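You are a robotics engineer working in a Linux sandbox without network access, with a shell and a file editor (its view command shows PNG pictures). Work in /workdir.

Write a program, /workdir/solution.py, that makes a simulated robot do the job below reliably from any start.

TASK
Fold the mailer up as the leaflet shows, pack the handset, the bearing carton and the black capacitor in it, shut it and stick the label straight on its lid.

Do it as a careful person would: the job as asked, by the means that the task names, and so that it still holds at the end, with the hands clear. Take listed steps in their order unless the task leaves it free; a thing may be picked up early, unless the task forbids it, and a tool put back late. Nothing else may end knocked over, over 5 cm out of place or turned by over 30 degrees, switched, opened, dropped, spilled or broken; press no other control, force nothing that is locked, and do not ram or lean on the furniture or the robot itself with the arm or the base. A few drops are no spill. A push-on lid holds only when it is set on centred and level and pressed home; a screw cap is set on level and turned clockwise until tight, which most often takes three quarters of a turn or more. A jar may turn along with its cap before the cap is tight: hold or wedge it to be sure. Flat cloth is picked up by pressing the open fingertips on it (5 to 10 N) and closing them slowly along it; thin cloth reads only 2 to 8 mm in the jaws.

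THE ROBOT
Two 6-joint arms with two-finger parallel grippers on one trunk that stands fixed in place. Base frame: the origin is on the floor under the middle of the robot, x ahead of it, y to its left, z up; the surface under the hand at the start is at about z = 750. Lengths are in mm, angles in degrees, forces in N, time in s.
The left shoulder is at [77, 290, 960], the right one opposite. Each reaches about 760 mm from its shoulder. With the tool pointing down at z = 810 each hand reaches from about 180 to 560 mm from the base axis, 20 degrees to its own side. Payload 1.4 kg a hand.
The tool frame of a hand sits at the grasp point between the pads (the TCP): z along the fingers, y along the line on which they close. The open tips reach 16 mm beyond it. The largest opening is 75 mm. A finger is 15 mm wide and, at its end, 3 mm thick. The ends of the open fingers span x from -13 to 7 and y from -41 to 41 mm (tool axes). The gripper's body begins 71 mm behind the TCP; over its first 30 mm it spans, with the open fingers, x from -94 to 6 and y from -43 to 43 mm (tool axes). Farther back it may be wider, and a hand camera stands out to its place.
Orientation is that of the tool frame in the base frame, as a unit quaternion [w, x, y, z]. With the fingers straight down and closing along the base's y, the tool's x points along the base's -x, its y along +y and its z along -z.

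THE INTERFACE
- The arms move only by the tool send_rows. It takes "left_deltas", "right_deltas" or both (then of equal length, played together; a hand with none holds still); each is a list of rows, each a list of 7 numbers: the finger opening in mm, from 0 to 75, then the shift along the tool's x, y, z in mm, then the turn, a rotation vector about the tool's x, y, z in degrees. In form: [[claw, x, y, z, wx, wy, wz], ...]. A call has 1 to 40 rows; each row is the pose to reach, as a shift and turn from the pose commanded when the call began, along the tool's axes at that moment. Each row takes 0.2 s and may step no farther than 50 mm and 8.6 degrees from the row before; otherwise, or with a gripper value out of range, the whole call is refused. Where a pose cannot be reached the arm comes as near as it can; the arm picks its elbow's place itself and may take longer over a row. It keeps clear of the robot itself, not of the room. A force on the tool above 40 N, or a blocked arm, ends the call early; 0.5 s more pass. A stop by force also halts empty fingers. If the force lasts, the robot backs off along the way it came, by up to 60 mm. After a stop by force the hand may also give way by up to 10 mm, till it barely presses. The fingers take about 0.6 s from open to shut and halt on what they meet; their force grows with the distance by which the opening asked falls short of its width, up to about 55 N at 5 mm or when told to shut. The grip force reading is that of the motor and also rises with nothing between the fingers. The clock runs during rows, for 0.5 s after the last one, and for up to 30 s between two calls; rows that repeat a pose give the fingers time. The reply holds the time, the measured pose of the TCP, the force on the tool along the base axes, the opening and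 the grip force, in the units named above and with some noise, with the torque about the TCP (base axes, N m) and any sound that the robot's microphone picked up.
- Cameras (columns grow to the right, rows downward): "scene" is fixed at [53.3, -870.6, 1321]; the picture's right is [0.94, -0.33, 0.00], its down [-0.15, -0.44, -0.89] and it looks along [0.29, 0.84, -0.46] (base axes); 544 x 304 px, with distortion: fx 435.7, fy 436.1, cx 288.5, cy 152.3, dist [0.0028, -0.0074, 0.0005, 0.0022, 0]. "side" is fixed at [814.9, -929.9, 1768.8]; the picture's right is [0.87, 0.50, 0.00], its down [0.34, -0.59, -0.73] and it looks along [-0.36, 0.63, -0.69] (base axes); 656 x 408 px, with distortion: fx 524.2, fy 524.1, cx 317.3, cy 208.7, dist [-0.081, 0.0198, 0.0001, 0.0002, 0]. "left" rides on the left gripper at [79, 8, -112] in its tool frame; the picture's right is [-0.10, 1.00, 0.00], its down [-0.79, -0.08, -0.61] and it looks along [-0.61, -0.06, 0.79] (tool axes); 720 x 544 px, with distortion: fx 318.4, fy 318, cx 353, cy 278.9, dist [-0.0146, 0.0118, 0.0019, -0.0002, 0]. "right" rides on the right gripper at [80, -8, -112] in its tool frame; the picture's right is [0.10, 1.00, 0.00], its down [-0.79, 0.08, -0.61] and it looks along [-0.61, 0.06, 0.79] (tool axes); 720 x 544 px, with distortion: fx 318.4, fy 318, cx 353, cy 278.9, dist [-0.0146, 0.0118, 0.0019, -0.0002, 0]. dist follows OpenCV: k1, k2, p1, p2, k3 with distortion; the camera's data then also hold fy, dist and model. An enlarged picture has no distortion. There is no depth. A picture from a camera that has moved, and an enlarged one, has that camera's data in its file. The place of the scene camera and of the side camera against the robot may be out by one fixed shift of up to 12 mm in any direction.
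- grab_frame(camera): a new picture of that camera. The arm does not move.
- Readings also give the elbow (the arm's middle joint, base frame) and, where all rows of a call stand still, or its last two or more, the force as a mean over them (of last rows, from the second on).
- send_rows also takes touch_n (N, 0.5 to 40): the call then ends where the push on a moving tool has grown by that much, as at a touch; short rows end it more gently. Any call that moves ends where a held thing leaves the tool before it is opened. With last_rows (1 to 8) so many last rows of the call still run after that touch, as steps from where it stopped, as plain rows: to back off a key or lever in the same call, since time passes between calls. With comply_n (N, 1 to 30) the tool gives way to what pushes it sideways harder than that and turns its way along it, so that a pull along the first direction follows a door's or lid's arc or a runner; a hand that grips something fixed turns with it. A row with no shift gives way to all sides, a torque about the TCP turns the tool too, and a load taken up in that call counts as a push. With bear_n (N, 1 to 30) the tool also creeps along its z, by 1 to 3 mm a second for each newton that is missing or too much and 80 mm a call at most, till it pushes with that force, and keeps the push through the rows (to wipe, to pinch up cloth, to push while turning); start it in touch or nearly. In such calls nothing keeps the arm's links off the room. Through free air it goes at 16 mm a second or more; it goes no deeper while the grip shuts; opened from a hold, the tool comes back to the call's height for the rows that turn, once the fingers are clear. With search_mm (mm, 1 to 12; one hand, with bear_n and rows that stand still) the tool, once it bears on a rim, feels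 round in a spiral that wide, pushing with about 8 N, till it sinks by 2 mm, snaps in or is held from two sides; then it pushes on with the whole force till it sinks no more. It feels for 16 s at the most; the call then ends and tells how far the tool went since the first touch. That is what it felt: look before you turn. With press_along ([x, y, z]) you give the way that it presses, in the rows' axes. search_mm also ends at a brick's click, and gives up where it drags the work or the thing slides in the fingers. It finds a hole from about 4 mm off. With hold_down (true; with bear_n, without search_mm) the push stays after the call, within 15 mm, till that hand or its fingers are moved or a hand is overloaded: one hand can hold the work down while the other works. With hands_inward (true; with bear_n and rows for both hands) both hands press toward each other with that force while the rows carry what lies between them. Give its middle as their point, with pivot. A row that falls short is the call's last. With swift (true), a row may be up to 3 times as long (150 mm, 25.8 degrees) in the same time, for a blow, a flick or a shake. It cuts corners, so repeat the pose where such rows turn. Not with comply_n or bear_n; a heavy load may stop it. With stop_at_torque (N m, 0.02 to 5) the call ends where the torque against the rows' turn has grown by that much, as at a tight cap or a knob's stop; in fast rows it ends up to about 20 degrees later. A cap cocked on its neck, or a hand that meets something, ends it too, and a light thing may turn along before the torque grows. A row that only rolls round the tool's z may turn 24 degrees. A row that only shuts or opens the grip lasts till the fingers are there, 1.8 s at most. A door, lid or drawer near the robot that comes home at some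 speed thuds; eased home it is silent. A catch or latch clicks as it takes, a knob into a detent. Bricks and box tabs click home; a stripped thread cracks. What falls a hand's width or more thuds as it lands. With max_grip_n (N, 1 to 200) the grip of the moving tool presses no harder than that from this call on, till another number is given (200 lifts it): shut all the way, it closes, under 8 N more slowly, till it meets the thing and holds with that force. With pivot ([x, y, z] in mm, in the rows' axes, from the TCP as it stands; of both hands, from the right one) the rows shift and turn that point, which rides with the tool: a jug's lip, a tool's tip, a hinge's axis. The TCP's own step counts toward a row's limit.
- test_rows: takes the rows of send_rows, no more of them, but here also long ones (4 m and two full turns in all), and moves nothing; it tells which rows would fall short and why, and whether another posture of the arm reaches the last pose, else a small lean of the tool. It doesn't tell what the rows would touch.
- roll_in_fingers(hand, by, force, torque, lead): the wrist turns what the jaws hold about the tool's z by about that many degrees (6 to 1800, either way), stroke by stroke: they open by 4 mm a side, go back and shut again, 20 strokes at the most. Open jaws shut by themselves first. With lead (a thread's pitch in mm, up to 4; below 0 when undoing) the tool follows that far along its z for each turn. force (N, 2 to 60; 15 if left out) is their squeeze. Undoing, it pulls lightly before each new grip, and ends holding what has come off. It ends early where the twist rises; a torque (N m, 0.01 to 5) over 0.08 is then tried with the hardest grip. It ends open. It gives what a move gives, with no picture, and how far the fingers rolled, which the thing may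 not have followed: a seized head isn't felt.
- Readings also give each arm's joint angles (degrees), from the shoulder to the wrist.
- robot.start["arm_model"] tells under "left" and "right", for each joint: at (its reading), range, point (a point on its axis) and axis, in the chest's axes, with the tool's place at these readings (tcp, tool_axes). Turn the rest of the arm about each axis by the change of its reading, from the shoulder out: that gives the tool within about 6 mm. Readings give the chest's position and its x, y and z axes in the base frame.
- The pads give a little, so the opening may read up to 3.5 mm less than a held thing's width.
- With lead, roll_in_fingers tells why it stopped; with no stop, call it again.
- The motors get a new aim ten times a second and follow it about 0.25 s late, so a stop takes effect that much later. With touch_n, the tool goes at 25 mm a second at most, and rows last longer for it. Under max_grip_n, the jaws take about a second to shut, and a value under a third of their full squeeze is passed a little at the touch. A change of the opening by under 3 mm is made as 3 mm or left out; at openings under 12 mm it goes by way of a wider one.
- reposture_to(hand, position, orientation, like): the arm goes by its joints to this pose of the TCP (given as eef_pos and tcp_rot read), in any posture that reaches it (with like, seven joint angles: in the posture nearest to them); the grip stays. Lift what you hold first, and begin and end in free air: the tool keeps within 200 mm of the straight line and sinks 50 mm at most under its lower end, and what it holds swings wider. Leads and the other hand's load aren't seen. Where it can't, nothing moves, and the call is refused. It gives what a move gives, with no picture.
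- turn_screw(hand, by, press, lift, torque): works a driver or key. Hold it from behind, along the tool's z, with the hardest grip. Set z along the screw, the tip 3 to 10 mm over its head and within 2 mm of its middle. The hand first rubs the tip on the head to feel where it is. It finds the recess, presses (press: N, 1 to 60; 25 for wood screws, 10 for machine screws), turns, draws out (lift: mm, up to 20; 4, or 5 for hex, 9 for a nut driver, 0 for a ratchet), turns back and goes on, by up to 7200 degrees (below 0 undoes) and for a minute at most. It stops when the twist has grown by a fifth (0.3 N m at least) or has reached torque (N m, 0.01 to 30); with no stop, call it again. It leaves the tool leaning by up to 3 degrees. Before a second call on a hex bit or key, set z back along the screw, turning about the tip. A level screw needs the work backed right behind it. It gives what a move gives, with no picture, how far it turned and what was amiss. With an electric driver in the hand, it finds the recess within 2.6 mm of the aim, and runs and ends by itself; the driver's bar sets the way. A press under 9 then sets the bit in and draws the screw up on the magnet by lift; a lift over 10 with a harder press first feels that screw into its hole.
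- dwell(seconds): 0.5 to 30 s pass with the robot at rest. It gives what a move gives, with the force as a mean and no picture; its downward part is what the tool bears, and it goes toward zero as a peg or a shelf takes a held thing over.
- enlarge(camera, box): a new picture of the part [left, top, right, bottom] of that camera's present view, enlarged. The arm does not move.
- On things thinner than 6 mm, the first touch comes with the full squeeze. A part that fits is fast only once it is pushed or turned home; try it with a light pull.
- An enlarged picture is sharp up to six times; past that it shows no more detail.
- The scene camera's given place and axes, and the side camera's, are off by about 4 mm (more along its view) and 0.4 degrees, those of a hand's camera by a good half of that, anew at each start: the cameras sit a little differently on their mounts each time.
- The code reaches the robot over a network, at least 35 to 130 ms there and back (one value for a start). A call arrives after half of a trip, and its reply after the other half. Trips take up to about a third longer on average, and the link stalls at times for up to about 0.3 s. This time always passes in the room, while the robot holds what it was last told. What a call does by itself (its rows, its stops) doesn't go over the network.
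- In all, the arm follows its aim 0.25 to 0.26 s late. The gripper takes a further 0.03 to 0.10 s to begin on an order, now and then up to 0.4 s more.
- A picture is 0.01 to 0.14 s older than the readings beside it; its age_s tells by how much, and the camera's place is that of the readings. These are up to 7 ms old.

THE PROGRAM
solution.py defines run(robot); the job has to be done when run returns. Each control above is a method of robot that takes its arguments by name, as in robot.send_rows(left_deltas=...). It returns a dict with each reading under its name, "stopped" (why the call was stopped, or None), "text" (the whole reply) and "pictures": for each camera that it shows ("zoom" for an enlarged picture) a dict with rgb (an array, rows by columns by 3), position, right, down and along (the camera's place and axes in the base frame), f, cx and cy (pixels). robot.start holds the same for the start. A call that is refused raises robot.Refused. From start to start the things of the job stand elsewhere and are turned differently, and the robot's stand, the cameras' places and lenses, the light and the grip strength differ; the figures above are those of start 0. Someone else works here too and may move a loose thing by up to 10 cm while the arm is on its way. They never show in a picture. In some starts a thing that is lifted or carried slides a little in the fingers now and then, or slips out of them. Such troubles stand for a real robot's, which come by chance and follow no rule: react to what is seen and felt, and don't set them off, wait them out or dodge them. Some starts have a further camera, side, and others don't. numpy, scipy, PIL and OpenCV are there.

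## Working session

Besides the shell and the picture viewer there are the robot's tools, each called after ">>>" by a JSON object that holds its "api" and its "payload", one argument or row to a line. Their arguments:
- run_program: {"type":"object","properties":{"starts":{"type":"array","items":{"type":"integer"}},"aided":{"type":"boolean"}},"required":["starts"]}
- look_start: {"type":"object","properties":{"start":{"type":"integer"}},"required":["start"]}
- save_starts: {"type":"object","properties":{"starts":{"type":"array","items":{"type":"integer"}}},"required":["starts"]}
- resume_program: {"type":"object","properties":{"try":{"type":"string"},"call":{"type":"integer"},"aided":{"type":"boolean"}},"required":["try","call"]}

Start 0 reads:
clock: 0.0
left_eef_pos: [306.1, 126.6, 978.3]
left_tcp_rot: [-0.006, 0.002, 1.0, 0.003]
left_ft_force: [0.3, 0.5, -0.4]
left_ft_torque: [-0.01, 0.02, 0.02]
left_gripper_width: 75.1
left_grip_force: 0.1
left_joint angles: [30.8, 15.2, 0.0, 87.8, 77.7, 89.9, 30.6]
left_elbow: [137.0, 253.9, 1214.9]
right_eef_pos: [251.5, -102.2, 1022.5]
right_tcp_rot: [-0.003, -0.002, 1.0, 0.001]
right_ft_force: [0.0, -0.9, -0.7]
right_ft_torque: [-0.02, -0.02, -0.02]
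right_gripper_width: 75.1
right_grip_force: 0.0
right_joint angles: [39.9, 8.7, 0.0, 85.7, 85.9, 89.7, 39.7]
right_elbow: [106.0, -262.1, 1221.1]
chest position: [-0.1, -0.1, 960.0]
chest axes: [[1.0, 0.0, 0.0], [0.0, 1.0, 0.0], [0.0, 0.0, 1.0]]
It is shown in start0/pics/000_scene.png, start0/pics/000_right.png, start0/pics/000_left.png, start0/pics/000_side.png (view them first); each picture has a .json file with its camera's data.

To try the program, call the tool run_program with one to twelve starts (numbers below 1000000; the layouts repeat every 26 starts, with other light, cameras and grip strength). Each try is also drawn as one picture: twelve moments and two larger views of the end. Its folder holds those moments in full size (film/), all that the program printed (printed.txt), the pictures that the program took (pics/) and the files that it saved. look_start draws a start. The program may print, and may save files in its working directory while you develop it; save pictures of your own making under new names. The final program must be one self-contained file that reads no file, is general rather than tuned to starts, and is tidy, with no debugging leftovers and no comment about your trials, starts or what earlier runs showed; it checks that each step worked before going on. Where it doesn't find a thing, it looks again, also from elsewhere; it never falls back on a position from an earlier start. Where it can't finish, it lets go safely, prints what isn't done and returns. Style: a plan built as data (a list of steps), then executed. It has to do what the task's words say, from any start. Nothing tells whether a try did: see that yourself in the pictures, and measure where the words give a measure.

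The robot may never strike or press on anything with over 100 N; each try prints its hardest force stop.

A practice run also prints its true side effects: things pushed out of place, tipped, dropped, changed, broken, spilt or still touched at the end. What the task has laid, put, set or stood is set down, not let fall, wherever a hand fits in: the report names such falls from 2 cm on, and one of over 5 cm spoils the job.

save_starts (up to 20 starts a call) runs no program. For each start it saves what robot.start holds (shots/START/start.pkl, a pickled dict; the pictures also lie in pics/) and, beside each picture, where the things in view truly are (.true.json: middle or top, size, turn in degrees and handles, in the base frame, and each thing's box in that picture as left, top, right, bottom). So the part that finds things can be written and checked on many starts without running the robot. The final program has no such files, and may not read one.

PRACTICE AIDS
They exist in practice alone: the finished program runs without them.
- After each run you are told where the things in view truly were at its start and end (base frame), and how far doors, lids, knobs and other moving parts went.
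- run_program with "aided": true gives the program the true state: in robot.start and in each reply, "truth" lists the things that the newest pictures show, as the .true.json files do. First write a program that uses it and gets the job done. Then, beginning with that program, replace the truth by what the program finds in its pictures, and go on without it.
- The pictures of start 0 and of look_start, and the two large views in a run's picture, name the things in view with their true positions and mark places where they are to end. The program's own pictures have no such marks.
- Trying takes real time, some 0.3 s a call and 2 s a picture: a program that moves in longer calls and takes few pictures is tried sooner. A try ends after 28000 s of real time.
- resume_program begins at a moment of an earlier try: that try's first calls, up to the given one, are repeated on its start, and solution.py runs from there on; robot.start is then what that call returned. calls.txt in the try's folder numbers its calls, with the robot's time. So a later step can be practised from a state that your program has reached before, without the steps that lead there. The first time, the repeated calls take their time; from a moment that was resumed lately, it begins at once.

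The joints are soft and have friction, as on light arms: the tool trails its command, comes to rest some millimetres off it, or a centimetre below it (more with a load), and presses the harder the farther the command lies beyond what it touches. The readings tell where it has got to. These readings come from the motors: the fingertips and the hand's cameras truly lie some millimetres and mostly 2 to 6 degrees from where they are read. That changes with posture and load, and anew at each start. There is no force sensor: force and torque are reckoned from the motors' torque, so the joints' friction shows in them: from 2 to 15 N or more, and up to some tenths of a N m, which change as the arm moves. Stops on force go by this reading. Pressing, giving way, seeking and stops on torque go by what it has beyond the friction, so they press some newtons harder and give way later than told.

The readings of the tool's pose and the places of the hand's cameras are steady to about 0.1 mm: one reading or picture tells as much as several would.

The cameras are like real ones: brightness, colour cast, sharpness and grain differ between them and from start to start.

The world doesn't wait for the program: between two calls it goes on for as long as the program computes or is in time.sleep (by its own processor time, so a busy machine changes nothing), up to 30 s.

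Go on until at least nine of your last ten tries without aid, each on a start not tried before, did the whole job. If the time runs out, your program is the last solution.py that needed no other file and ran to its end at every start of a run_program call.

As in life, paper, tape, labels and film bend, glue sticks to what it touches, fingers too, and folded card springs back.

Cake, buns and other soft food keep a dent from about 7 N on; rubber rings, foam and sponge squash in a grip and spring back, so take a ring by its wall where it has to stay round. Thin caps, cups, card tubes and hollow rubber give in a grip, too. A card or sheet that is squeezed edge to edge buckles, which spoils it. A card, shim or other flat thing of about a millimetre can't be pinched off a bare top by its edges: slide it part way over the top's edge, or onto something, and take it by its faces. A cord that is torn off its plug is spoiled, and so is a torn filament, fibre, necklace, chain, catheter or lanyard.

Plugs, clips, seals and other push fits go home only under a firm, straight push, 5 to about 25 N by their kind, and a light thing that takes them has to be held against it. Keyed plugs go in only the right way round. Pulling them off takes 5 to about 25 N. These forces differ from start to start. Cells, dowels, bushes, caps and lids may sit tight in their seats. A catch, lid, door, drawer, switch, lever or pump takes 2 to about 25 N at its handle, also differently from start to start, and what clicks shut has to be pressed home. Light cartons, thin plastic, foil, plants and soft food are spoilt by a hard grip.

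```bash
cd /workdir && ls -laR . | head -50 && cat start0/pics/*.json && nproc && free -g && python3 -c "import cv2, numpy, scipy; print(cv2.__version__, numpy.__version__, scipy.__version__)"
```

```text
.:
total 16
drwxr-xr-x  4 agent agent 4096 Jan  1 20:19 .
drwxr-xr-x 22 root  root  4096 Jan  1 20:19 ..
drwxr-xr-x  2 agent agent 4096 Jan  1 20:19 pics
drwxr-xr-x  3 agent agent 4096 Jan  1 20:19 start0

./pics:
total 8
drwxr-xr-x 2 agent agent 4096 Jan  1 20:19 .
drwxr-xr-x 4 agent agent 4096 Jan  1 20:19 ..

./start0:
total 12
drwxr-xr-x 3 agent agent 4096 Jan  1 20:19 .
drwxr-xr-x 4 agent agent 4096 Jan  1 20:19 ..
drwxr-xr-x 2 agent agent 4096 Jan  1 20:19 pics

./start0/pics:
total 1600
drwxr-xr-x 2 agent agent   4096 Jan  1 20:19 .
drwxr-xr-x 3 agent agent   4096 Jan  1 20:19 ..
-rw-r--r-- 1 agent agent    274 Jan  1  1970 000_left.json
-rw-r--r-- 1 agent agent 474942 Jan  1  1970 000_left.png
-rw-r--r-- 1 agent agent    275 Jan  1  1970 000_right.json
-rw-r--r-- 1 agent agent 545402 Jan  1  1970 000_right.png
-rw-r--r-- 1 agent agent    272 Jan  1  1970 000_scene.json
-rw-r--r-- 1 agent agent 249245 Jan  1  1970 000_scene.png
-rw-r--r-- 1 agent agent    272 Jan  1  1970 000_side.json
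-rw-r--r-- 1 agent agent 336236 Jan  1  1970 000_side.png
{"position": [228.6, 134.3, 1091.0], "right": [0.1009, 0.9949, 0.0038], "down": [0.795, -0.0829, 0.601], "along": [0.5982, -0.0577, -0.7993], "f": 318.4, "cx": 353.0, "cy": 278.9, "fy": 318.0, "dist": [-0.0146, 0.0118, 0.0019, -0.0002, 0], "model": "radial", "age_s": 0.037}{"position": [173.3, -110.2, 1134.7], "right": [-0.1005, 0.995, 0.0025], "down": [0.7919, 0.0785, 0.6056], "along": [0.6023, 0.0629, -0.7957], "f": 318.4, "cx": 353.0, "cy": 278.9, "fy": 318.0, "dist": [-0.0146, 0.0118, 0.0019, -0.0002, 0], "model": "radial", "age_s": 0.016}{"position": [53.3, -870.6, 1321.0], "right": [0.9432, -0.3323, 0.0], "down": [-0.1539, -0.4367, -0.8863], "along": [0.2945, 0.836, -0.463], "f": 435.7, "cx": 288.5, "cy": 152.3, "fy": 436.1, "dist": [0.0028, -0.0074, 0.0005, 0.0022, 0], "model": "radial", "age_s": 0.047}{"position": [814.9, -929.9, 1768.8], "right": [0.8685, 0.4957, 0.0], "down": [0.3396, -0.595, -0.7285], "along": [-0.3611, 0.6327, -0.6851], "f": 524.2, "cx": 317.3, "cy": 208.7, "fy": 524.1, "dist": [-0.081, 0.0198, 0.0001, 0.0002, 0], "model": "radial", "age_s": 0.036}2
               total        used        free      shared  buff/cache   available
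Mem:               3           0           3           0           0           3
Swap:              0           0           0
4.12.0 2.3.5 1.16.1
```

View /workdir/start0/pics/000_scene.png

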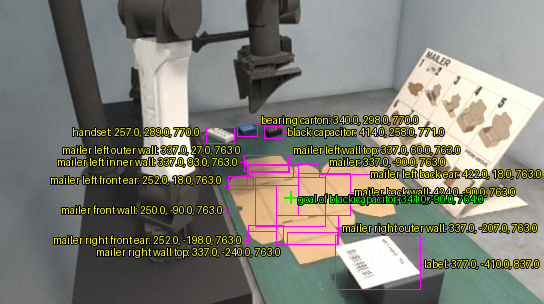

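View /workdir/start0/pics/000_right.png

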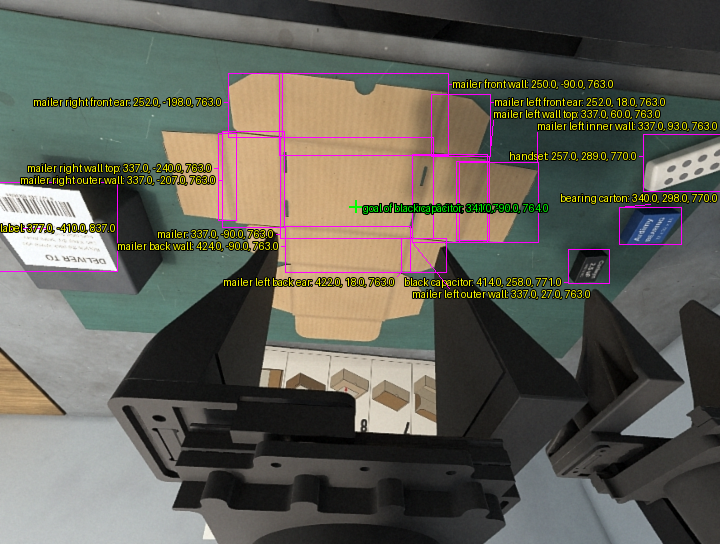

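View /workdir/start0/pics/000_left.png

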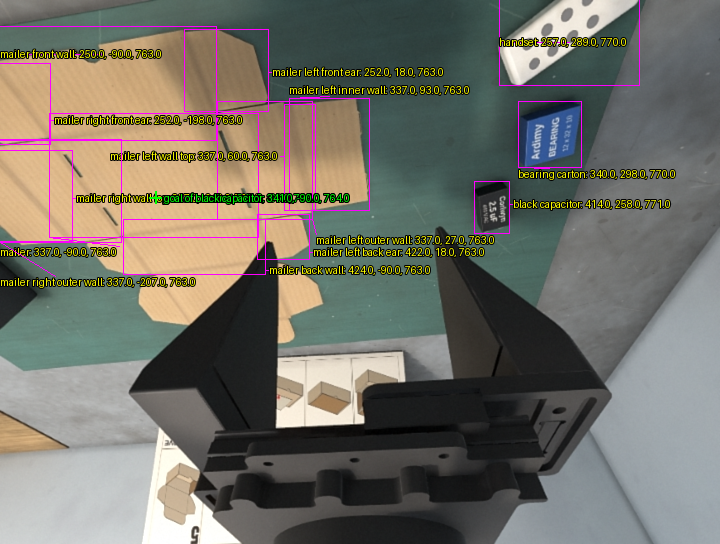

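View /workdir/start0/pics/000_side.png

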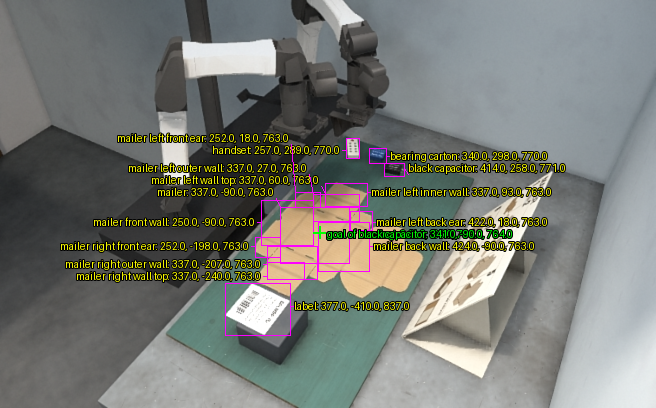

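>>> {"api": "save_starts", "payload": {
  "starts": [0,1,2,3,4,5,6,7,8,9,10,11,12]
}}

```text
shots/0: start.pkl, pics/000_scene.true.json, pics/000_right.true.json, pics/000_left.true.json, pics/000_side.true.json
shots/1: start.pkl, pics/000_scene.true.json, pics/000_right.true.json, pics/000_left.true.json, pics/000_side.true.json
shots/2: start.pkl, pics/000_scene.true.json, pics/000_right.true.json, pics/000_left.true.json, pics/000_side.true.json
shots/3: start.pkl, pics/000_scene.true.json, pics/000_right.true.json, pics/000_left.true.json, pics/000_side.true.json
shots/4: start.pkl, pics/000_scene.true.json, pics/000_right.true.json, pics/000_left.true.json, pics/000_side.true.json
shots/5: start.pkl, pics/000_scene.true.json, pics/000_right.true.json, pics/000_left.true.json, pics/000_side.true.json
shots/6: start.pkl, pics/000_scene.true.json, pics/000_right.true.json, pics/000_left.true.json, pics/000_side.true.json
shots/7: start.pkl, pics/000_scene.true.json, pics/000_right.true.json, pics/000_left.true.json, pics/000_side.true.json
shots/8: start.pkl, pics/000_scene.true.json, pics/000_right.true.json, pics/000_left.true.json, pics/000_side.true.json
shots/9: start.pkl, pics/000_scene.true.json, pics/000_right.true.json, pics/000_left.true.json, pics/000_side.true.json
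shots/10: start.pkl, pics/000_scene.true.json, pics/000_right.true.json, pics/000_left.true.json, pics/000_side.true.json
shots/11: start.pkl, pics/000_scene.true.json, pics/000_right.true.json, pics/000_left.true.json, pics/000_side.true.json
shots/12: start.pkl, pics/000_scene.true.json, pics/000_right.true.json, pics/000_left.true.json, pics/000_side.true.json
```

```bash
cd /workdir && ls shots/0 shots/0/pics && python3 -c "
import pickle, json
s=pickle.load(open('shots/0/start.pkl','rb'))
for k,v in s.items():
    if k!='pictures': print(k, ':', v)
print({k:list(v.keys()) for k,v in s['pictures'].items()})
"; for c in scene right left side; do echo $c; cat shots/0/pics/000_$c.true.json; echo; done
```

```text
shots/0:
pics
start.pkl

shots/0/pics:
000_left.json
000_left.png
000_left.true.json
000_right.json
000_right.png
000_right.true.json
000_scene.json
000_scene.png
000_scene.true.json
000_side.json
000_side.png
000_side.true.json
stopped : None
text : clock: 0.0
left_eef_pos: [306.1, 126.6, 978.3]
left_tcp_rot: [-0.006, 0.002, 1.0, 0.003]
left_ft_force: [0.3, 0.5, -0.4]
left_ft_torque: [-0.01, 0.02, 0.02]
left_gripper_width: 75.1
left_grip_force: 0.1
left_joint angles: [30.8, 15.2, 0.0, 87.8, 77.7, 89.9, 30.6]
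left_elbow: [137.0, 253.9, 1214.9]
right_eef_pos: [251.5, -102.2, 1022.5]
right_tcp_rot: [-0.003, -0.002, 1.0, 0.001]
right_ft_force: [0.0, -0.9, -0.7]
right_ft_torque: [-0.02, -0.02, -0.02]
right_gripper_width: 75.1
right_grip_force: 0.0
right_joint angles: [39.9, 8.7, 0.0, 85.7, 85.9, 89.7, 39.7]
right_elbow: [106.0, -262.1, 1221.1]
chest position: [-0.1, -0.1, 960.0]
chest axes: [[1.0, 0.0, 0.0], [0.0, 1.0, 0.0], [0.0, 0.0, 1.0]]
clock : 0.0
left_eef_pos : [306.1, 126.6, 978.3]
left_tcp_rot : [-0.006, 0.002, 1.0, 0.003]
left_ft_force : [0.3, 0.5, -0.4]
left_ft_torque : [-0.01, 0.02, 0.02]
left_gripper_width : 75.1
left_grip_force : 0.1
left_joint angles : [30.8, 15.2, 0.0, 87.8, 77.7, 89.9, 30.6]
left_elbow : [137.0, 253.9, 1214.9]
right_eef_pos : [251.5, -102.2, 1022.5]
right_tcp_rot : [-0.003, -0.002, 1.0, 0.001]
right_ft_force : [0.0, -0.9, -0.7]
right_ft_torque : [-0.02, -0.02, -0.02]
right_gripper_width : 75.1
right_grip_force : 0.0
right_joint angles : [39.9, 8.7, 0.0, 85.7, 85.9, 89.7, 39.7]
right_elbow : [106.0, -262.1, 1221.1]
chest position : [-0.1, -0.1, 960.0]
chest axes : [[1.0, 0.0, 0.0], [0.0, 1.0, 0.0], [0.0, 0.0, 1.0]]
arm_model : {'left': {'at': [30.84, 15.2, 0.0, 87.84, 77.72, 89.89, 30.64], 'range': [[-148.0, 173.0], [-88.0, 118.0], [0.0, 0.0], [2.0, 175.0], [-88.0, 88.0], [2.0, 178.0], [-118.0, 118.0]], 'point': [[60.0, 300.0, -40.9], [77.2, 289.7, 0.0], [77.2, 289.7, 0.0], [136.6, 254.3, 254.8], [353.1, 125.0, 257.9], [386.2, 105.3, 183.4], [351.9, 125.7, 148.7]], 'axis': [[0.0, 0.0, -1.0], [0.5126, 0.8586, 0.0], [0.0, 0.0, 0.0], [0.5126, 0.8586, 0.0], [0.5126, 0.8586, 0.0], [0.8586, -0.5125, -0.0133], [0.0124, -0.0052, 0.9999]], 'slides': [False, False, False, False, False, False, False], 'tcp': [306.2, 126.5, 18.2], 'tool_axes': [[-0.9999, 0.0034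, 0.0124], [0.0035, 1.0, 0.0051], [-0.0124, 0.0052, -0.9999]]}, 'right': {'at': [39.85, 8.66, 0.0, 85.65, 85.93, 89.67, 39.69], 'range': [[-148.0, 173.0], [-88.0, 118.0], [0.0, 0.0], [2.0, 175.0], [-88.0, 88.0], [2.0, 178.0], [-118.0, 118.0]], 'point': [[60.0, -300.0, -40.9], [75.3, -287.2, 0.0], [75.3, -287.2, 0.0], [105.9, -261.7, 261.0], [296.9, -102.2, 302.4], [327.0, -77.1, 228.2], [296.4, -102.4, 193.1]], 'axis': [[0.0, 0.0, 1.0], [-0.6408, 0.7677, 0.0], [0.0, 0.0, 0.0], [-0.6408, 0.7677, 0.0], [-0.6408, 0.7677, 0.0], [-0.7677, -0.6408, 0.0043], [-0.007, 0.0017, -1.0]], 'slides': [False, False, False, False, False, False, False], 'tcp': [251.5, -102.3, 62.4], 'tool_axes': [[-1.0, -0.0029, 0.007], [-0.0029, 1.0, 0.0017], [-0.007, 0.0017, -1.0]]}}
{'scene': ['position', 'right', 'down', 'along', 'f', 'cx', 'cy', 'fy', 'dist', 'model', 'age_s', 'rgb'], 'right': ['position', 'right', 'down', 'along', 'f', 'cx', 'cy', 'fy', 'dist', 'model', 'age_s', 'rgb'], 'left': ['position', 'right', 'down', 'along', 'f', 'cx', 'cy', 'fy', 'dist', 'model', 'age_s', 'rgb'], 'side': ['position', 'right', 'down', 'along', 'f', 'cx', 'cy', 'fy', 'dist', 'model', 'age_s', 'rgb']}
scene
{"time_s": 0.0, "things": [{"name": "mailer", "centre": [337.0, -90.0, 763.0], "size": [171.0, 112.0, 2.0], "yaw": -90.0, "tilt": 0, "foot_top_z": [762.0, 764.0], "box": [255, 177, 325, 226]}, {"name": "handset", "centre": [257.0, 289.0, 770.0], "size": [36.0, 88.0, 17.0], "yaw": 30.0, "tilt": 0, "foot_top_z": [762.0, 779.0], "box": [206, 127, 234, 143]}, {"name": "mailer inside", "top": [341.0, -90.0, 764.0], "size": [132.0, 86.0], "yaw": -90.0}, {"name": "bearing carton", "centre": [340.0, 298.0, 770.0], "size": [44.0, 44.0, 17.0], "yaw": -171.0, "tilt": 0, "foot_top_z": [762.0, 779.0], "box": [237, 123,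 257, 136]}, {"name": "black capacitor", "centre": [414.0, 258.0, 771.0], "size": [55.0, 30.0, 18.0], "yaw": 12.0, "tilt": 0, "foot_top_z": [762.0, 780.0], "box": [264, 126, 283, 138]}, {"name": "label", "centre": [377.0, -410.0, 837.0], "size": [100.0, 100.0, 0.0], "yaw": -90.0, "tilt": 0, "foot_top_z": [836.0, 838.0], "box": [335, 235, 420, 289]}, {"name": "mailer left inner wall", "centre": [337.0, 93.0, 763.0], "handles": [[337.0, 116.0, 763.0]], "moves": "turns", "axis": [1.0, 0.0, 0.0], "pivot": [337.0, 63.0, 763.0], "now": -0.0, "shut_open": [90.0, 0.0], "box": [244, 155, 288, 171]}, {"name": "mailer left wall top", "centre": [337.0, 60.0, 763.0], "moves": "turns", "axis": [1.0, 0.0, 0.0], "pivot": [337.0, 58.0, 763.0], "now": -0.0, "shut_open": [90.0, 0.0], "box": [248, 164, 289, 172]}, {"name": "mailer left outer wall", "centre": [337.0, 27.0, 763.0], "moves": "turns", "axis": [1.0, 0.0, 0.0], "pivot": [337.0, -4.0, 763.0], "now": 0.0, "shut_open": [90.0, 0.0], "box": [247, 165, 298, 185]}, {"name": "mailer left front ear", "centre": [252.0, 18.0, 763.0], "handles": [[255.0, 37.0, 763.0]], "moves": "turns", "axis": [1.0, 0.0, 0.0], "pivot": [249.0, -7.0, 763.0], "now": -0.0, "shut_open": [90.0, 0.0], "box": [228, 176, 253, 189]}, {"name": "mailer front wall", "centre": [250.0, -90.0, 763.0], "moves": "turns", "axis": [0.0, 1.0, 0.0], "pivot": [281.0, -90.0, 763.0], "now": 0.0, "shut_open": [90.0, 0.0], "box": [229, 185, 276, 231]}, {"name": "mailer left back ear", "centre": [422.0, 18.0, 763.0], "handles": [[418.0, 37.0, 763.0]], "moves": "turns", "axis": [1.0, 0.0, 0.0], "pivot": [424.0, -7.0, 763.0], "now": 0.0, "shut_open": [90.0, 0.0], "box": [293, 164, 319, 177]}, {"name": "mailer right front ear", "centre": [252.0, -198.0, 763.0], "handles": [[255.0, -217.0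, 763.0]], "moves": "turns", "axis": [-1.0, 0.0, 0.0], "pivot": [249.0, -173.0, 763.0], "now": -0.0, "shut_open": [90.0, 0.0], "box": [248, 225, 283, 245]}, {"name": "mailer right outer wall", "centre": [337.0, -207.0, 763.0], "moves": "turns", "axis": [-1.0, 0.0, 0.0], "pivot": [337.0, -176.0, 763.0], "now": 0.0, "shut_open": [90.0, 0.0], "box": [276, 215, 338, 244]}, {"name": "mailer right wall top", "centre": [337.0, -240.0, 763.0], "moves": "turns", "axis": [-1.0, 0.0, 0.0], "pivot": [337.0, -238.0, 763.0], "now": -0.0, "shut_open": [90.0, 0.0], "box": [287, 232, 337, 244]}, {"name": "mailer back wall", "centre": [424.0, -90.0, 763.0], "moves": "turns", "axis": [0.0, -1.0, 0.0], "pivot": [393.0, -90.0, 763.0], "now": -0.0, "shut_open": [90.0, 0.0], "box": [298, 173, 350, 215]}]}
right
{"time_s": 0.0, "things": [{"name": "mailer", "centre": [337.0, -90.0, 763.0], "size": [171.0, 112.0, 2.0], "yaw": -90.0, "tilt": 0, "foot_top_z": [762.0, 764.0], "box": [280, 137, 433, 238]}, {"name": "handset", "centre": [257.0, 289.0, 770.0], "size": [36.0, 88.0, 17.0], "yaw": 30.0, "tilt": 0, "foot_top_z": [762.0, 779.0], "box": [643, 134, 726, 191]}, {"name": "mailer inside", "top": [341.0, -90.0, 764.0], "size": [132.0, 86.0], "yaw": -90.0}, {"name": "bearing carton", "centre": [340.0, 298.0, 770.0], "size": [44.0, 44.0, 17.0], "yaw": -171.0, "tilt": 0, "foot_top_z": [762.0, 779.0], "box": [619, 207, 681, 244]}, {"name": "black capacitor", "centre": [414.0, 258.0, 771.0], "size": [55.0, 30.0, 18.0], "yaw": 12.0, "tilt": 0, "foot_top_z": [762.0, 780.0], "box": [568, 249, 609, 283]}, {"name": "label", "centre": [377.0, -410.0, 837.0], "size": [100.0, 100.0, 0.0], "yaw": -90.0, "tilt": 0, "foot_top_z": [836.0, 838.0], "box": [-20, 182, 117, 271]}, {"name": "mailer left inner wall", "centre":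 [337.0, 93.0, 763.0], "handles": [[337.0, 116.0, 763.0]], "moves": "turns", "axis": [1.0, 0.0, 0.0], "pivot": [337.0, 63.0, 763.0], "now": -0.0, "shut_open": [90.0, 0.0], "box": [459, 162, 538, 242]}, {"name": "mailer left wall top", "centre": [337.0, 60.0, 763.0], "moves": "turns", "axis": [1.0, 0.0, 0.0], "pivot": [337.0, 58.0, 763.0], "now": -0.0, "shut_open": [90.0, 0.0], "box": [456, 161, 489, 240]}, {"name": "mailer left outer wall", "centre": [337.0, 27.0, 763.0], "moves": "turns", "axis": [1.0, 0.0, 0.0], "pivot": [337.0, -4.0, 763.0], "now": 0.0, "shut_open": [90.0, 0.0], "box": [412, 154, 487, 242]}, {"name": "mailer left front ear", "centre": [252.0, 18.0, 763.0], "handles": [[255.0, 37.0, 763.0]], "moves": "turns", "axis": [1.0, 0.0, 0.0], "pivot": [249.0, -7.0, 763.0], "now": -0.0, "shut_open": [90.0, 0.0], "box": [431, 94, 490, 156]}, {"name": "mailer front wall", "centre": [250.0, -90.0, 763.0], "moves": "turns", "axis": [0.0, 1.0, 0.0], "pivot": [281.0, -90.0, 763.0], "now": 0.0, "shut_open": [90.0, 0.0], "box": [279, 73, 448, 155]}, {"name": "mailer left back ear", "centre": [422.0, 18.0, 763.0], "handles": [[418.0, 37.0, 763.0]], "moves": "turns", "axis": [1.0, 0.0, 0.0], "pivot": [424.0, -7.0, 763.0], "now": 0.0, "shut_open": [90.0, 0.0], "box": [401, 238, 446, 272]}, {"name": "mailer right front ear", "centre": [252.0, -198.0, 763.0], "handles": [[255.0, -217.0, 763.0]], "moves": "turns", "axis": [-1.0, 0.0, 0.0], "pivot": [249.0, -173.0, 763.0], "now": -0.0, "shut_open": [90.0, 0.0], "box": [228, 73, 282, 137]}, {"name": "mailer right outer wall", "centre": [337.0, -207.0, 763.0], "moves": "turns", "axis": [-1.0, 0.0, 0.0], "pivot": [337.0, -176.0, 763.0], "now": 0.0, "shut_open": [90.0, 0.0], "box": [222, 131, 284, 227]}, {"name": "mailer right wall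 top", "centre": [337.0, -240.0, 763.0], "moves": "turns", "axis": [-1.0, 0.0, 0.0], "pivot": [337.0, -238.0, 763.0], "now": -0.0, "shut_open": [90.0, 0.0], "box": [218, 133, 236, 220]}, {"name": "mailer back wall", "centre": [424.0, -90.0, 763.0], "moves": "turns", "axis": [0.0, -1.0, 0.0], "pivot": [393.0, -90.0, 763.0], "now": -0.0, "shut_open": [90.0, 0.0], "box": [285, 226, 410, 272]}]}
left
{"time_s": 0.0, "things": [{"name": "mailer", "centre": [337.0, -90.0, 763.0], "size": [171.0, 112.0, 2.0], "yaw": -90.0, "tilt": 0, "foot_top_z": [762.0, 764.0], "box": [49, 113, 258, 237]}, {"name": "handset", "centre": [257.0, 289.0, 770.0], "size": [36.0, 88.0, 17.0], "yaw": 30.0, "tilt": 0, "foot_top_z": [762.0, 779.0], "box": [499, -2, 639, 85]}, {"name": "mailer inside", "top": [341.0, -90.0, 764.0], "size": [132.0, 86.0], "yaw": -90.0}, {"name": "bearing carton", "centre": [340.0, 298.0, 770.0], "size": [44.0, 44.0, 17.0], "yaw": -171.0, "tilt": 0, "foot_top_z": [762.0, 779.0], "box": [518, 101, 581, 167]}, {"name": "black capacitor", "centre": [414.0, 258.0, 771.0], "size": [55.0, 30.0, 18.0], "yaw": 12.0, "tilt": 0, "foot_top_z": [762.0, 780.0], "box": [474, 181, 509, 233]}, {"name": "label", "centre": [377.0, -410.0, 837.0], "size": [100.0, 100.0, 0.0], "yaw": -90.0, "tilt": 0, "foot_top_z": [836.0, 838.0]}, {"name": "mailer left inner wall", "centre": [337.0, 93.0, 763.0], "handles": [[337.0, 116.0, 763.0]], "moves": "turns", "axis": [1.0, 0.0, 0.0], "pivot": [337.0, 63.0, 763.0], "now": -0.0, "shut_open": [90.0, 0.0], "box": [289, 98, 369, 210]}, {"name": "mailer left wall top", "centre": [337.0, 60.0, 763.0], "moves": "turns", "axis": [1.0, 0.0, 0.0], "pivot": [337.0, 58.0, 763.0], "now": -0.0, "shut_open": [90.0, 0.0], "box": [284, 104, 315, 210]}, {"name": "mailer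 left outer wall", "centre": [337.0, 27.0, 763.0], "moves": "turns", "axis": [1.0, 0.0, 0.0], "pivot": [337.0, -4.0, 763.0], "now": 0.0, "shut_open": [90.0, 0.0], "box": [217, 101, 312, 219]}, {"name": "mailer left front ear", "centre": [252.0, 18.0, 763.0], "handles": [[255.0, 37.0, 763.0]], "moves": "turns", "axis": [1.0, 0.0, 0.0], "pivot": [249.0, -7.0, 763.0], "now": -0.0, "shut_open": [90.0, 0.0], "box": [184, 29, 268, 111]}, {"name": "mailer front wall", "centre": [250.0, -90.0, 763.0], "moves": "turns", "axis": [0.0, 1.0, 0.0], "pivot": [281.0, -90.0, 763.0], "now": 0.0, "shut_open": [90.0, 0.0], "box": [-10, 26, 216, 140]}, {"name": "mailer left back ear", "centre": [422.0, 18.0, 763.0], "handles": [[418.0, 37.0, 763.0]], "moves": "turns", "axis": [1.0, 0.0, 0.0], "pivot": [424.0, -7.0, 763.0], "now": 0.0, "shut_open": [90.0, 0.0], "box": [257, 214, 309, 259]}, {"name": "mailer right front ear", "centre": [252.0, -198.0, 763.0], "handles": [[255.0, -217.0, 763.0]], "moves": "turns", "axis": [-1.0, 0.0, 0.0], "pivot": [249.0, -173.0, 763.0], "now": -0.0, "shut_open": [90.0, 0.0], "box": [-22, 63, 50, 144]}, {"name": "mailer right outer wall", "centre": [337.0, -207.0, 763.0], "moves": "turns", "axis": [-1.0, 0.0, 0.0], "pivot": [337.0, -176.0, 763.0], "now": 0.0, "shut_open": [90.0, 0.0], "box": [-11, 139, 121, 242]}, {"name": "mailer right wall top", "centre": [337.0, -240.0, 763.0], "moves": "turns", "axis": [-1.0, 0.0, 0.0], "pivot": [337.0, -238.0, 763.0], "now": -0.0, "shut_open": [90.0, 0.0], "box": [-12, 150, 72, 241]}, {"name": "mailer back wall", "centre": [424.0, -90.0, 763.0], "moves": "turns", "axis": [0.0, -1.0, 0.0], "pivot": [393.0, -90.0, 763.0], "now": -0.0, "shut_open": [90.0, 0.0], "box": [123, 219, 265, 274]}]}
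side
{"time_s": 0.0, "things": [{"name": "mailer", "centre": [337.0, -90.0, 763.0], "size": [171.0, 112.0, 2.0], "yaw": -90.0, "tilt": 0, "foot_top_z": [762.0, 764.0], "box": [280, 207, 349, 263]}, {"name": "handset", "centre": [257.0, 289.0, 770.0], "size": [36.0, 88.0, 17.0], "yaw": 30.0, "tilt": 0, "foot_top_z": [762.0, 779.0], "box": [346, 138, 359, 158]}, {"name": "mailer inside", "top": [341.0, -90.0, 764.0], "size": [132.0, 86.0], "yaw": -90.0}, {"name": "bearing carton", "centre": [340.0, 298.0, 770.0], "size": [44.0, 44.0, 17.0], "yaw": -171.0, "tilt": 0, "foot_top_z": [762.0, 779.0], "box": [369, 148, 386, 163]}, {"name": "black capacitor", "centre": [414.0, 258.0, 771.0], "size": [55.0, 30.0, 18.0], "yaw": 12.0, "tilt": 0, "foot_top_z": [762.0, 780.0], "box": [384, 163, 404, 176]}, {"name": "label", "centre": [377.0, -410.0, 837.0], "size": [100.0, 100.0, 0.0], "yaw": -90.0, "tilt": 0, "foot_top_z": [836.0, 838.0], "box": [225, 283, 290, 335]}, {"name": "mailer left inner wall", "centre": [337.0, 93.0, 763.0], "handles": [[337.0, 116.0, 763.0]], "moves": "turns", "axis": [1.0, 0.0, 0.0], "pivot": [337.0, 63.0, 763.0], "now": -0.0, "shut_open": [90.0, 0.0], "box": [325, 183, 367, 206]}, {"name": "mailer left wall top", "centre": [337.0, 60.0, 763.0], "moves": "turns", "axis": [1.0, 0.0, 0.0], "pivot": [337.0, 58.0, 763.0], "now": -0.0, "shut_open": [90.0, 0.0], "box": [325, 194, 359, 207]}, {"name": "mailer left outer wall", "centre": [337.0, 27.0, 763.0], "moves": "turns", "axis": [1.0, 0.0, 0.0], "pivot": [337.0, -4.0, 763.0], "now": 0.0, "shut_open": [90.0, 0.0], "box": [313, 194, 359, 221]}, {"name": "mailer left front ear", "centre": [252.0, 18.0, 763.0], "handles": [[255.0, 37.0, 763.0]], "moves": "turns", "axis": [1.0, 0.0, 0.0], "pivot": [249.0, -7.0, 763.0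], "now": -0.0, "shut_open": [90.0, 0.0], "box": [295, 192, 320, 207]}, {"name": "mailer front wall", "centre": [250.0, -90.0, 763.0], "moves": "turns", "axis": [0.0, 1.0, 0.0], "pivot": [281.0, -90.0, 763.0], "now": 0.0, "shut_open": [90.0, 0.0], "box": [261, 200, 313, 245]}, {"name": "mailer left back ear", "centre": [422.0, 18.0, 763.0], "handles": [[418.0, 37.0, 763.0]], "moves": "turns", "axis": [1.0, 0.0, 0.0], "pivot": [424.0, -7.0, 763.0], "now": 0.0, "shut_open": [90.0, 0.0], "box": [350, 211, 372, 230]}, {"name": "mailer right front ear", "centre": [252.0, -198.0, 763.0], "handles": [[255.0, -217.0, 763.0]], "moves": "turns", "axis": [-1.0, 0.0, 0.0], "pivot": [249.0, -173.0, 763.0], "now": -0.0, "shut_open": [90.0, 0.0], "box": [255, 237, 280, 257]}, {"name": "mailer right outer wall", "centre": [337.0, -207.0, 763.0], "moves": "turns", "axis": [-1.0, 0.0, 0.0], "pivot": [337.0, -176.0, 763.0], "now": 0.0, "shut_open": [90.0, 0.0], "box": [267, 246, 317, 279]}, {"name": "mailer right wall top", "centre": [337.0, -240.0, 763.0], "moves": "turns", "axis": [-1.0, 0.0, 0.0], "pivot": [337.0, -238.0, 763.0], "now": -0.0, "shut_open": [90.0, 0.0], "box": [267, 262, 304, 279]}, {"name": "mailer back wall", "centre": [424.0, -90.0, 763.0], "moves": "turns", "axis": [0.0, -1.0, 0.0], "pivot": [393.0, -90.0, 763.0], "now": -0.0, "shut_open": [90.0, 0.0], "box": [318, 222, 369, 271]}]}
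```

>>> {"api": "save_starts", "payload": {
  "starts": [13,14,15,16,17,18,19,20,21,22,23,24,25]
}}

```text
shots/13: start.pkl, pics/000_scene.true.json, pics/000_right.true.json, pics/000_left.true.json, pics/000_side.true.json
shots/14: start.pkl, pics/000_scene.true.json, pics/000_right.true.json, pics/000_left.true.json, pics/000_side.true.json
shots/15: start.pkl, pics/000_scene.true.json, pics/000_right.true.json, pics/000_left.true.json, pics/000_side.true.json
shots/16: start.pkl, pics/000_scene.true.json, pics/000_right.true.json, pics/000_left.true.json, pics/000_side.true.json
shots/17: start.pkl, pics/000_scene.true.json, pics/000_right.true.json, pics/000_left.true.json, pics/000_side.true.json
shots/18: start.pkl, pics/000_scene.true.json, pics/000_right.true.json, pics/000_left.true.json, pics/000_side.true.json
shots/19: start.pkl, pics/000_scene.true.json, pics/000_right.true.json, pics/000_left.true.json, pics/000_side.true.json
shots/20: start.pkl, pics/000_scene.true.json, pics/000_right.true.json, pics/000_left.true.json, pics/000_side.true.json
shots/21: start.pkl, pics/000_scene.true.json, pics/000_right.true.json, pics/000_left.true.json, pics/000_side.true.json
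shots/22: start.pkl, pics/000_scene.true.json, pics/000_right.true.json, pics/000_left.true.json, pics/000_side.true.json
shots/23: start.pkl, pics/000_scene.true.json, pics/000_right.true.json, pics/000_left.true.json, pics/000_side.true.json
shots/24: start.pkl, pics/000_scene.true.json, pics/000_right.true.json, pics/000_left.true.json, pics/000_side.true.json
shots/25: start.pkl, pics/000_scene.true.json, pics/000_right.true.json, pics/000_left.true.json, pics/000_side.true.json
```

```bash
cd /workdir && mkdir -p dev && cat > dev/summ.py <<'E'
import pickle, json, glob
for s in range(26):
    st=pickle.load(open(f'shots/{s}/start.pkl','rb'))
    T={}
    for f in glob.glob(f'shots/{s}/pics/*.true.json'):
        for t in json.load(open(f))['things']: T[t['name']]=t
    def d(n):
        t=T.get(n)
        if not t: return '-'
        return '%s %s %d'%(','.join('%d'%v for v in t['centre']), 'x'.join('%d'%v for v in t['size']), t['yaw'])
    others=[n for n in T if not n.startswith('mailer') and n!='label']
    print(s, 'side' if 'side' in st['pictures'] else '    ', 'chest',st['chest position'][2], 'M',d('mailer'),'| L',d('label'))
    print('     ', ' | '.join(n+' '+d(n) for n in others))
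E
python3 dev/summ.py
```

```text
0 side chest 960.0 M 337,-90,763 171x112x2 -90 | L 377,-410,837 100x100x0 -90
      handset 257,289,770 36x88x17 30 | bearing carton 340,298,770 44x44x17 -171 | black capacitor 414,258,771 55x30x18 12
1 side chest 960.0 M 387,-48,763 171x112x2 -90 | L 427,-368,837 100x100x0 -90
      handset 478,202,770 36x88x17 -55 | bearing carton 275,178,770 44x44x17 119 | black capacitor 408,295,771 55x30x18 101 | label feeder 460,-368,799 120x118x75 -90 | new armature 519,-760,828 41x41x136 -90
2 side chest 960.0 M 437,60,763 171x112x2 -90 | L 477,-260,837 100x100x0 -90
      handset 535,362,770 36x88x17 74 | bearing carton 411,329,770 44x44x17 -4 | black capacitor 346,245,771 55x30x18 -116
3 side chest 959.9 M 337,-40,763 171x112x2 -90 | L 377,-360,837 100x100x0 -90
      handset 355,317,770 36x88x17 -95 | bearing carton 239,178,770 44x44x17 86 | black capacitor 239,320,771 55x30x18 -56 | label feeder 410,-360,799 120x118x75 -90
4 side chest 960.0 M 437,10,763 171x112x2 -90 | L 477,-310,837 100x100x0 -90
      handset 420,396,770 36x88x17 -44 | bearing carton 320,214,770 44x44x17 106 | black capacitor 486,304,771 55x30x18 -36
5 side chest 960.1 M 387,-90,763 171x112x2 -90 | L 427,-410,837 100x100x0 -90
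      handset 264,234,770 36x88x17 -167 | bearing carton 278,113,770 44x44x17 102 | black capacitor 389,250,771 55x30x18 103
6 side chest 959.9 M 387,60,763 171x112x2 -90 | L 427,-260,837 100x100x0 -90
      handset 479,408,770 36x88x17 -83 | bearing carton 259,366,770 44x44x17 -27 | black capacitor 326,442,771 55x30x18 18 | label feeder 460,-260,799 120x118x75 -90
7 side chest 959.8 M 324,-119,763 171x112x2 -74 | L 377,-410,837 100x100x0 -90
      handset 429,160,770 36x88x17 -55 | bearing carton 404,250,770 44x44x17 -71 | black capacitor 237,289,771 55x30x18 93
8 side chest 960.0 M 437,-40,763 171x112x2 -90 | L 477,-360,837 100x100x0 -90
      handset 471,241,770 36x88x17 -63 | bearing carton 366,227,770 44x44x17 -124 | black capacitor 369,316,771 55x30x18 -37
9 side chest 960.1 M 487,10,763 171x112x2 -90 | L 527,-310,837 100x100x0 -90
      handset 569,306,770 36x88x17 -87 | bearing carton 369,386,770 44x44x17 125 | black capacitor 472,387,771 55x30x18 -39 | label feeder 560,-310,799 120x118x75 -90
10 side chest 960.0 M 465,-100,763 171x112x2 -54 | L 477,-410,837 100x100x0 -90
      handset 456,294,770 36x88x17 -12 | bearing carton 353,157,770 44x44x17 -61 | black capacitor 438,197,771 55x30x18 -100 | label feeder 510,-410,799 120x118x75 -90
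11 side chest 960.1 M 337,60,763 171x112x2 -90 | L 377,-260,837 100x100x0 -90
      handset 429,310,770 36x88x17 -55 | bearing carton 250,394,770 44x44x17 -24 | black capacitor 382,426,771 55x30x18 103 | packing board 419,60,756 880x440x12 -90
12 side chest 960.0 M 468,-72,763 171x112x2 -161 | L 427,-460,837 100x100x0 -90
      handset 482,153,770 36x88x17 61 | bearing carton 261,174,770 44x44x17 91 | black capacitor 294,61,771 55x30x18 -172 | packing board 469,-140,756 880x440x12 -90
13 side chest 960.0 M 387,-40,763 171x112x2 -90 | L 427,-360,837 100x100x0 -90
      handset 440,227,770 36x88x17 -10 | bearing carton 280,280,770 44x44x17 50 | black capacitor 284,148,771 55x30x18 138 | packing board 469,-40,756 880x440x12 -90
14 side chest 960.1 M 437,10,763 171x112x2 -90 | L 477,-310,837 100x100x0 -90
      handset 478,259,770 36x88x17 -87 | bearing carton 455,382,770 44x44x17 52 | black capacitor 354,382,771 55x30x18 125 | label feeder 510,-310,799 120x118x75 -90 | new armature 569,-710,828 41x41x136 -90
15 side chest 959.8 M 387,-40,763 171x112x2 -90 | L 427,-360,837 100x100x0 -90
      handset 304,232,770 36x88x17 106 | bearing carton 451,298,770 44x44x17 -87 | black capacitor 283,326,771 55x30x18 129
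16 side chest 960.0 M 387,-40,763 171x112x2 -90 | L 427,-360,837 100x100x0 -90
      handset 330,334,770 36x88x17 -56 | bearing carton 475,218,770 44x44x17 87 | black capacitor 490,286,771 55x30x18 67 | packing board 469,-40,756 880x440x12 -90
17 side chest 960.0 M 387,10,763 171x112x2 -90 | L 427,-310,837 100x100x0 -90
      handset 431,287,770 36x88x17 3 | bearing carton 259,199,770 44x44x17 -111 | black capacitor 472,187,771 55x30x18 -180 | label feeder 460,-310,799 120x118x75 -90 | packing board 469,10,756 880x440x12 -90
18 side chest 960.1 M 387,10,763 171x112x2 -90 | L 427,-310,837 100x100x0 -90
      handset 479,260,770 36x88x17 -55 | bearing carton 272,365,770 44x44x17 15 | black capacitor 281,225,771 55x30x18 5
19 side chest 960.0 M 437,-90,763 171x112x2 -90 | L 477,-410,837 100x100x0 -90
      handset 433,202,770 36x88x17 -135 | bearing carton 314,151,770 44x44x17 -101 | black capacitor 448,286,771 55x30x18 -33
20 side chest 960.0 M 396,-135,763 171x112x2 -63 | L 427,-460,837 100x100x0 -90
      handset 462,212,770 36x88x17 5 | bearing carton 319,127,770 44x44x17 109 | black capacitor 275,238,771 55x30x18 3 | packing board 469,-140,756 880x440x12 -90
21 side chest 960.2 M 387,10,763 171x112x2 -90 | L 427,-310,837 100x100x0 -90
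      handset 487,332,770 36x88x17 -6 | bearing carton 299,359,770 44x44x17 -77 | black capacitor 472,244,771 55x30x18 176
22 side chest 960.3 M 487,10,763 171x112x2 -90 | L 527,-310,837 100x100x0 -90
      handset 495,398,770 36x88x17 19 | bearing carton 465,266,770 44x44x17 -137 | black capacitor 544,308,771 55x30x18 -45 | label feeder 560,-310,799 120x118x75 -90
23 side chest 960.0 M 460,-66,763 171x112x2 -25 | L 427,-310,837 100x100x0 -90
      handset 388,289,770 36x88x17 39 | bearing carton 275,390,770 44x44x17 -13 | black capacitor 477,346,771 55x30x18 121 | label feeder 460,-310,799 120x118x75 -90 | packing board 469,10,756 880x440x12 -90
24 side chest 960.0 M 487,10,763 171x112x2 -90 | L 527,-310,837 100x100x0 -90
      handset 548,301,770 36x88x17 175 | bearing carton 364,267,770 44x44x17 134 | black capacitor 411,388,771 55x30x18 -117 | label feeder 560,-310,799 120x118x75 -90
25 side chest 960.0 M 437,10,763 171x112x2 -90 | L 477,-310,837 100x100x0 -90
      handset 527,304,770 36x88x17 -57 | bearing carton 377,380,770 44x44x17 77 | black capacitor 337,230,771 55x30x18 -14 | label feeder 510,-310,799 120x118x75 -90 | new armature 569,-710,828 41x41x136 -90
```

```bash
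cd /workdir && python3 -c "
import cv2, numpy as np
ims=[]
for s in range(12):
    im=cv2.imread(f'shots/{s}/pics/000_scene.png')
    im=cv2.resize(im,(544,304))
    cv2.putText(im,str(s),(5,25),0,0.9,(0,0,255),2)
    ims.append(im)
cv2.imwrite('dev/m.png',np.vstack([np.hstack(ims[i:i+3]) for i in range(0,12,3)]))
"
```

```text
(no output)
```

View /workdir/dev/m.png

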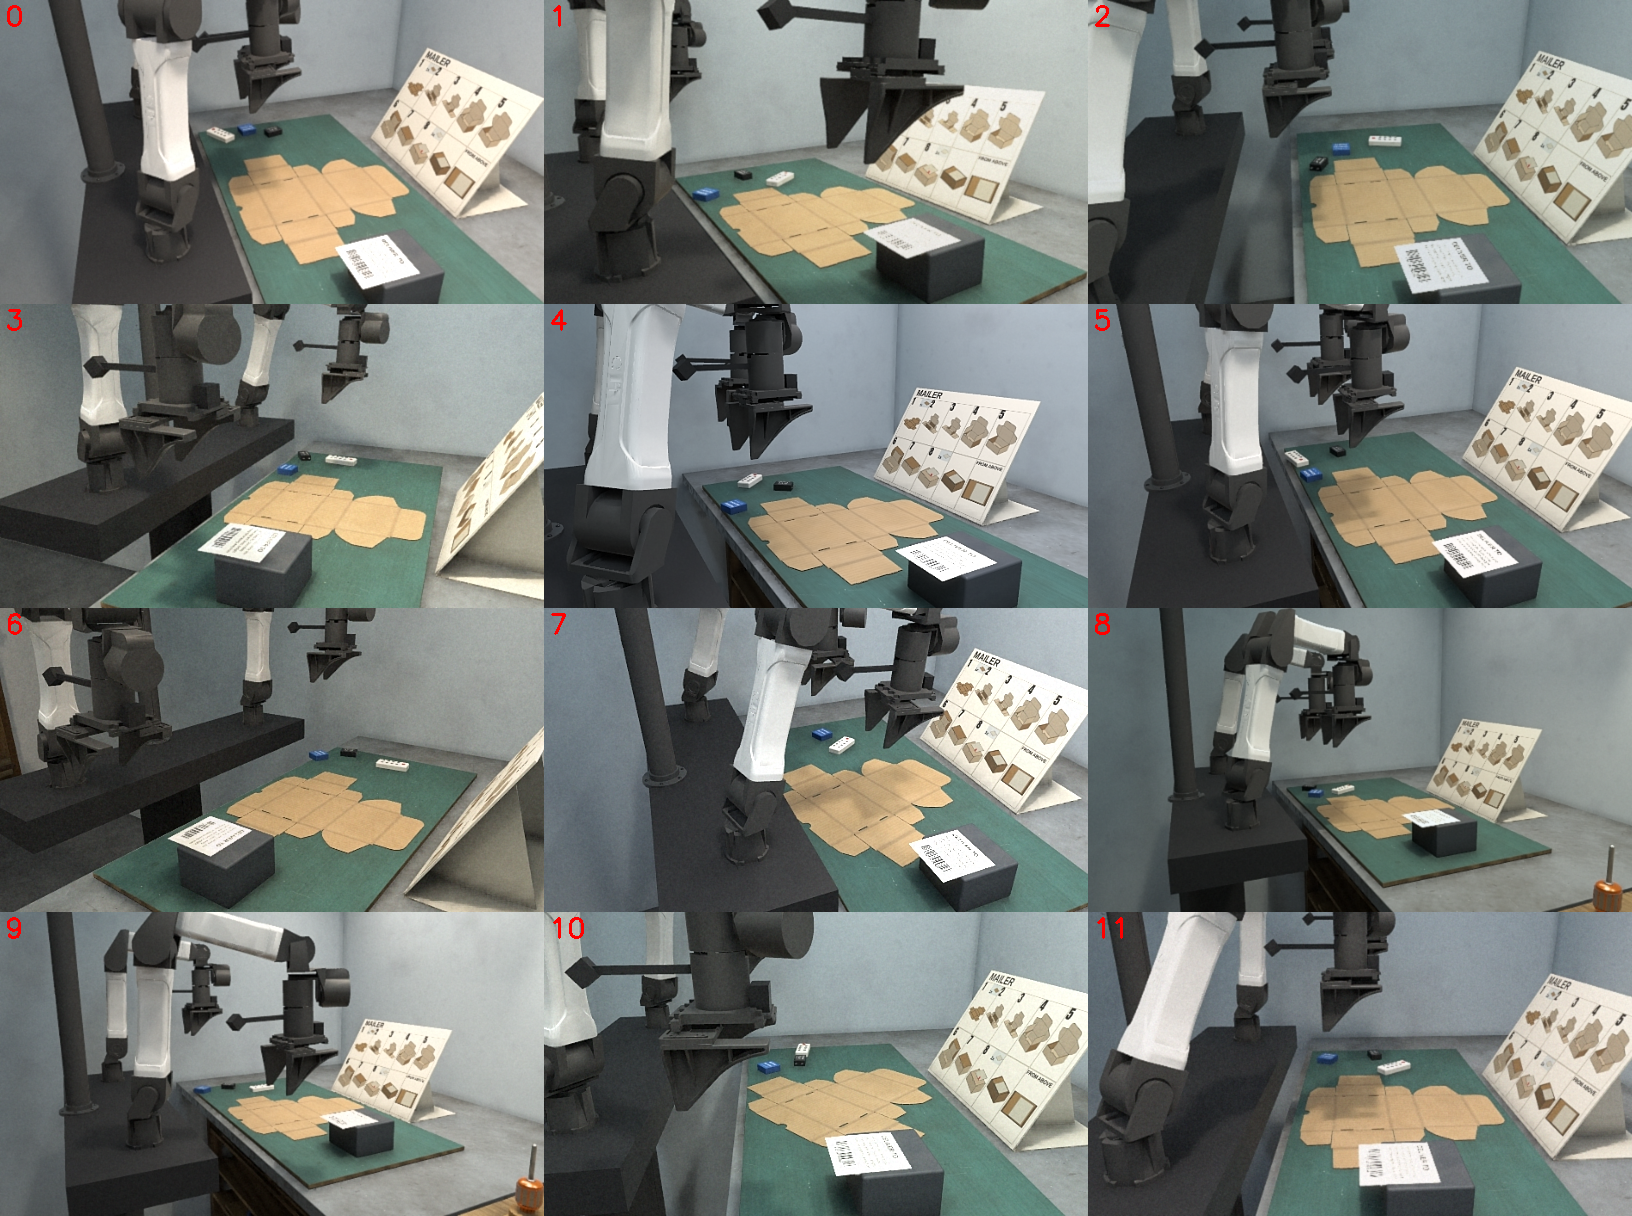

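```bash
cd /workdir && cat > solution.py <<'E'
import numpy as np, cv2
from scipy.spatial.transform import Rotation as Rot
def R_of(q): return Rot.from_quat([q[1],q[2],q[3],q[0]]).as_matrix()
def save(n,p): cv2.imwrite(n+'.png', p['rgb'][:,:,::-1])
def run(robot):
    s=robot.start
    print([m for m in dir(robot) if not m.startswith('__')])
    for i,b in enumerate([[370,40,544,220],[400,50,470,110],[440,70,544,150],[370,95,450,175],[420,130,510,210]]):
        r=robot.enlarge(camera='scene',box=b)
        save('z%d'%i,r['pictures']['zoom']); print(r['pictures']['zoom']['rgb'].shape)
    print(r['text'])
    # tilt right hand to look at the leaflet
    rows=[[75,0,0,0,0,-5*k,0] for k in range(1,5)]
    r=robot.test_rows(right_deltas=rows); print(r['text'])
    rows=[[75,0,0,0,0,5*k,0] for k in range(1,5)]
    r=robot.test_rows(right_deltas=rows); print(r['text'])
    rows=[[75,-10*k,0,0,0,-6*k,0] for k in range(1,13)]
    r=robot.send_rows(right_deltas=rows); print(r['text']); print(r.keys(), r['pictures'].keys())
    r=robot.grab_frame(camera='right'); save('r1',r['pictures']['right']); print(r['text'])
    r=robot.grab_frame(camera='scene'); save('s1',r['pictures']['scene'])
    for i,b in enumerate([[180,0,540,272],[180,0,360,136],[360,0,540,136],[180,100,360,236],[360,100,540,236]]):
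        r=robot.enlarge(camera='right',box=b)
        save('y%d'%i,r['pictures']['zoom']); print(r['pictures']['zoom']['rgb'].shape, {k:v for k,v in r['pictures']['zoom'].items() if k!='rgb'})
E
```

```text
(no output)
```

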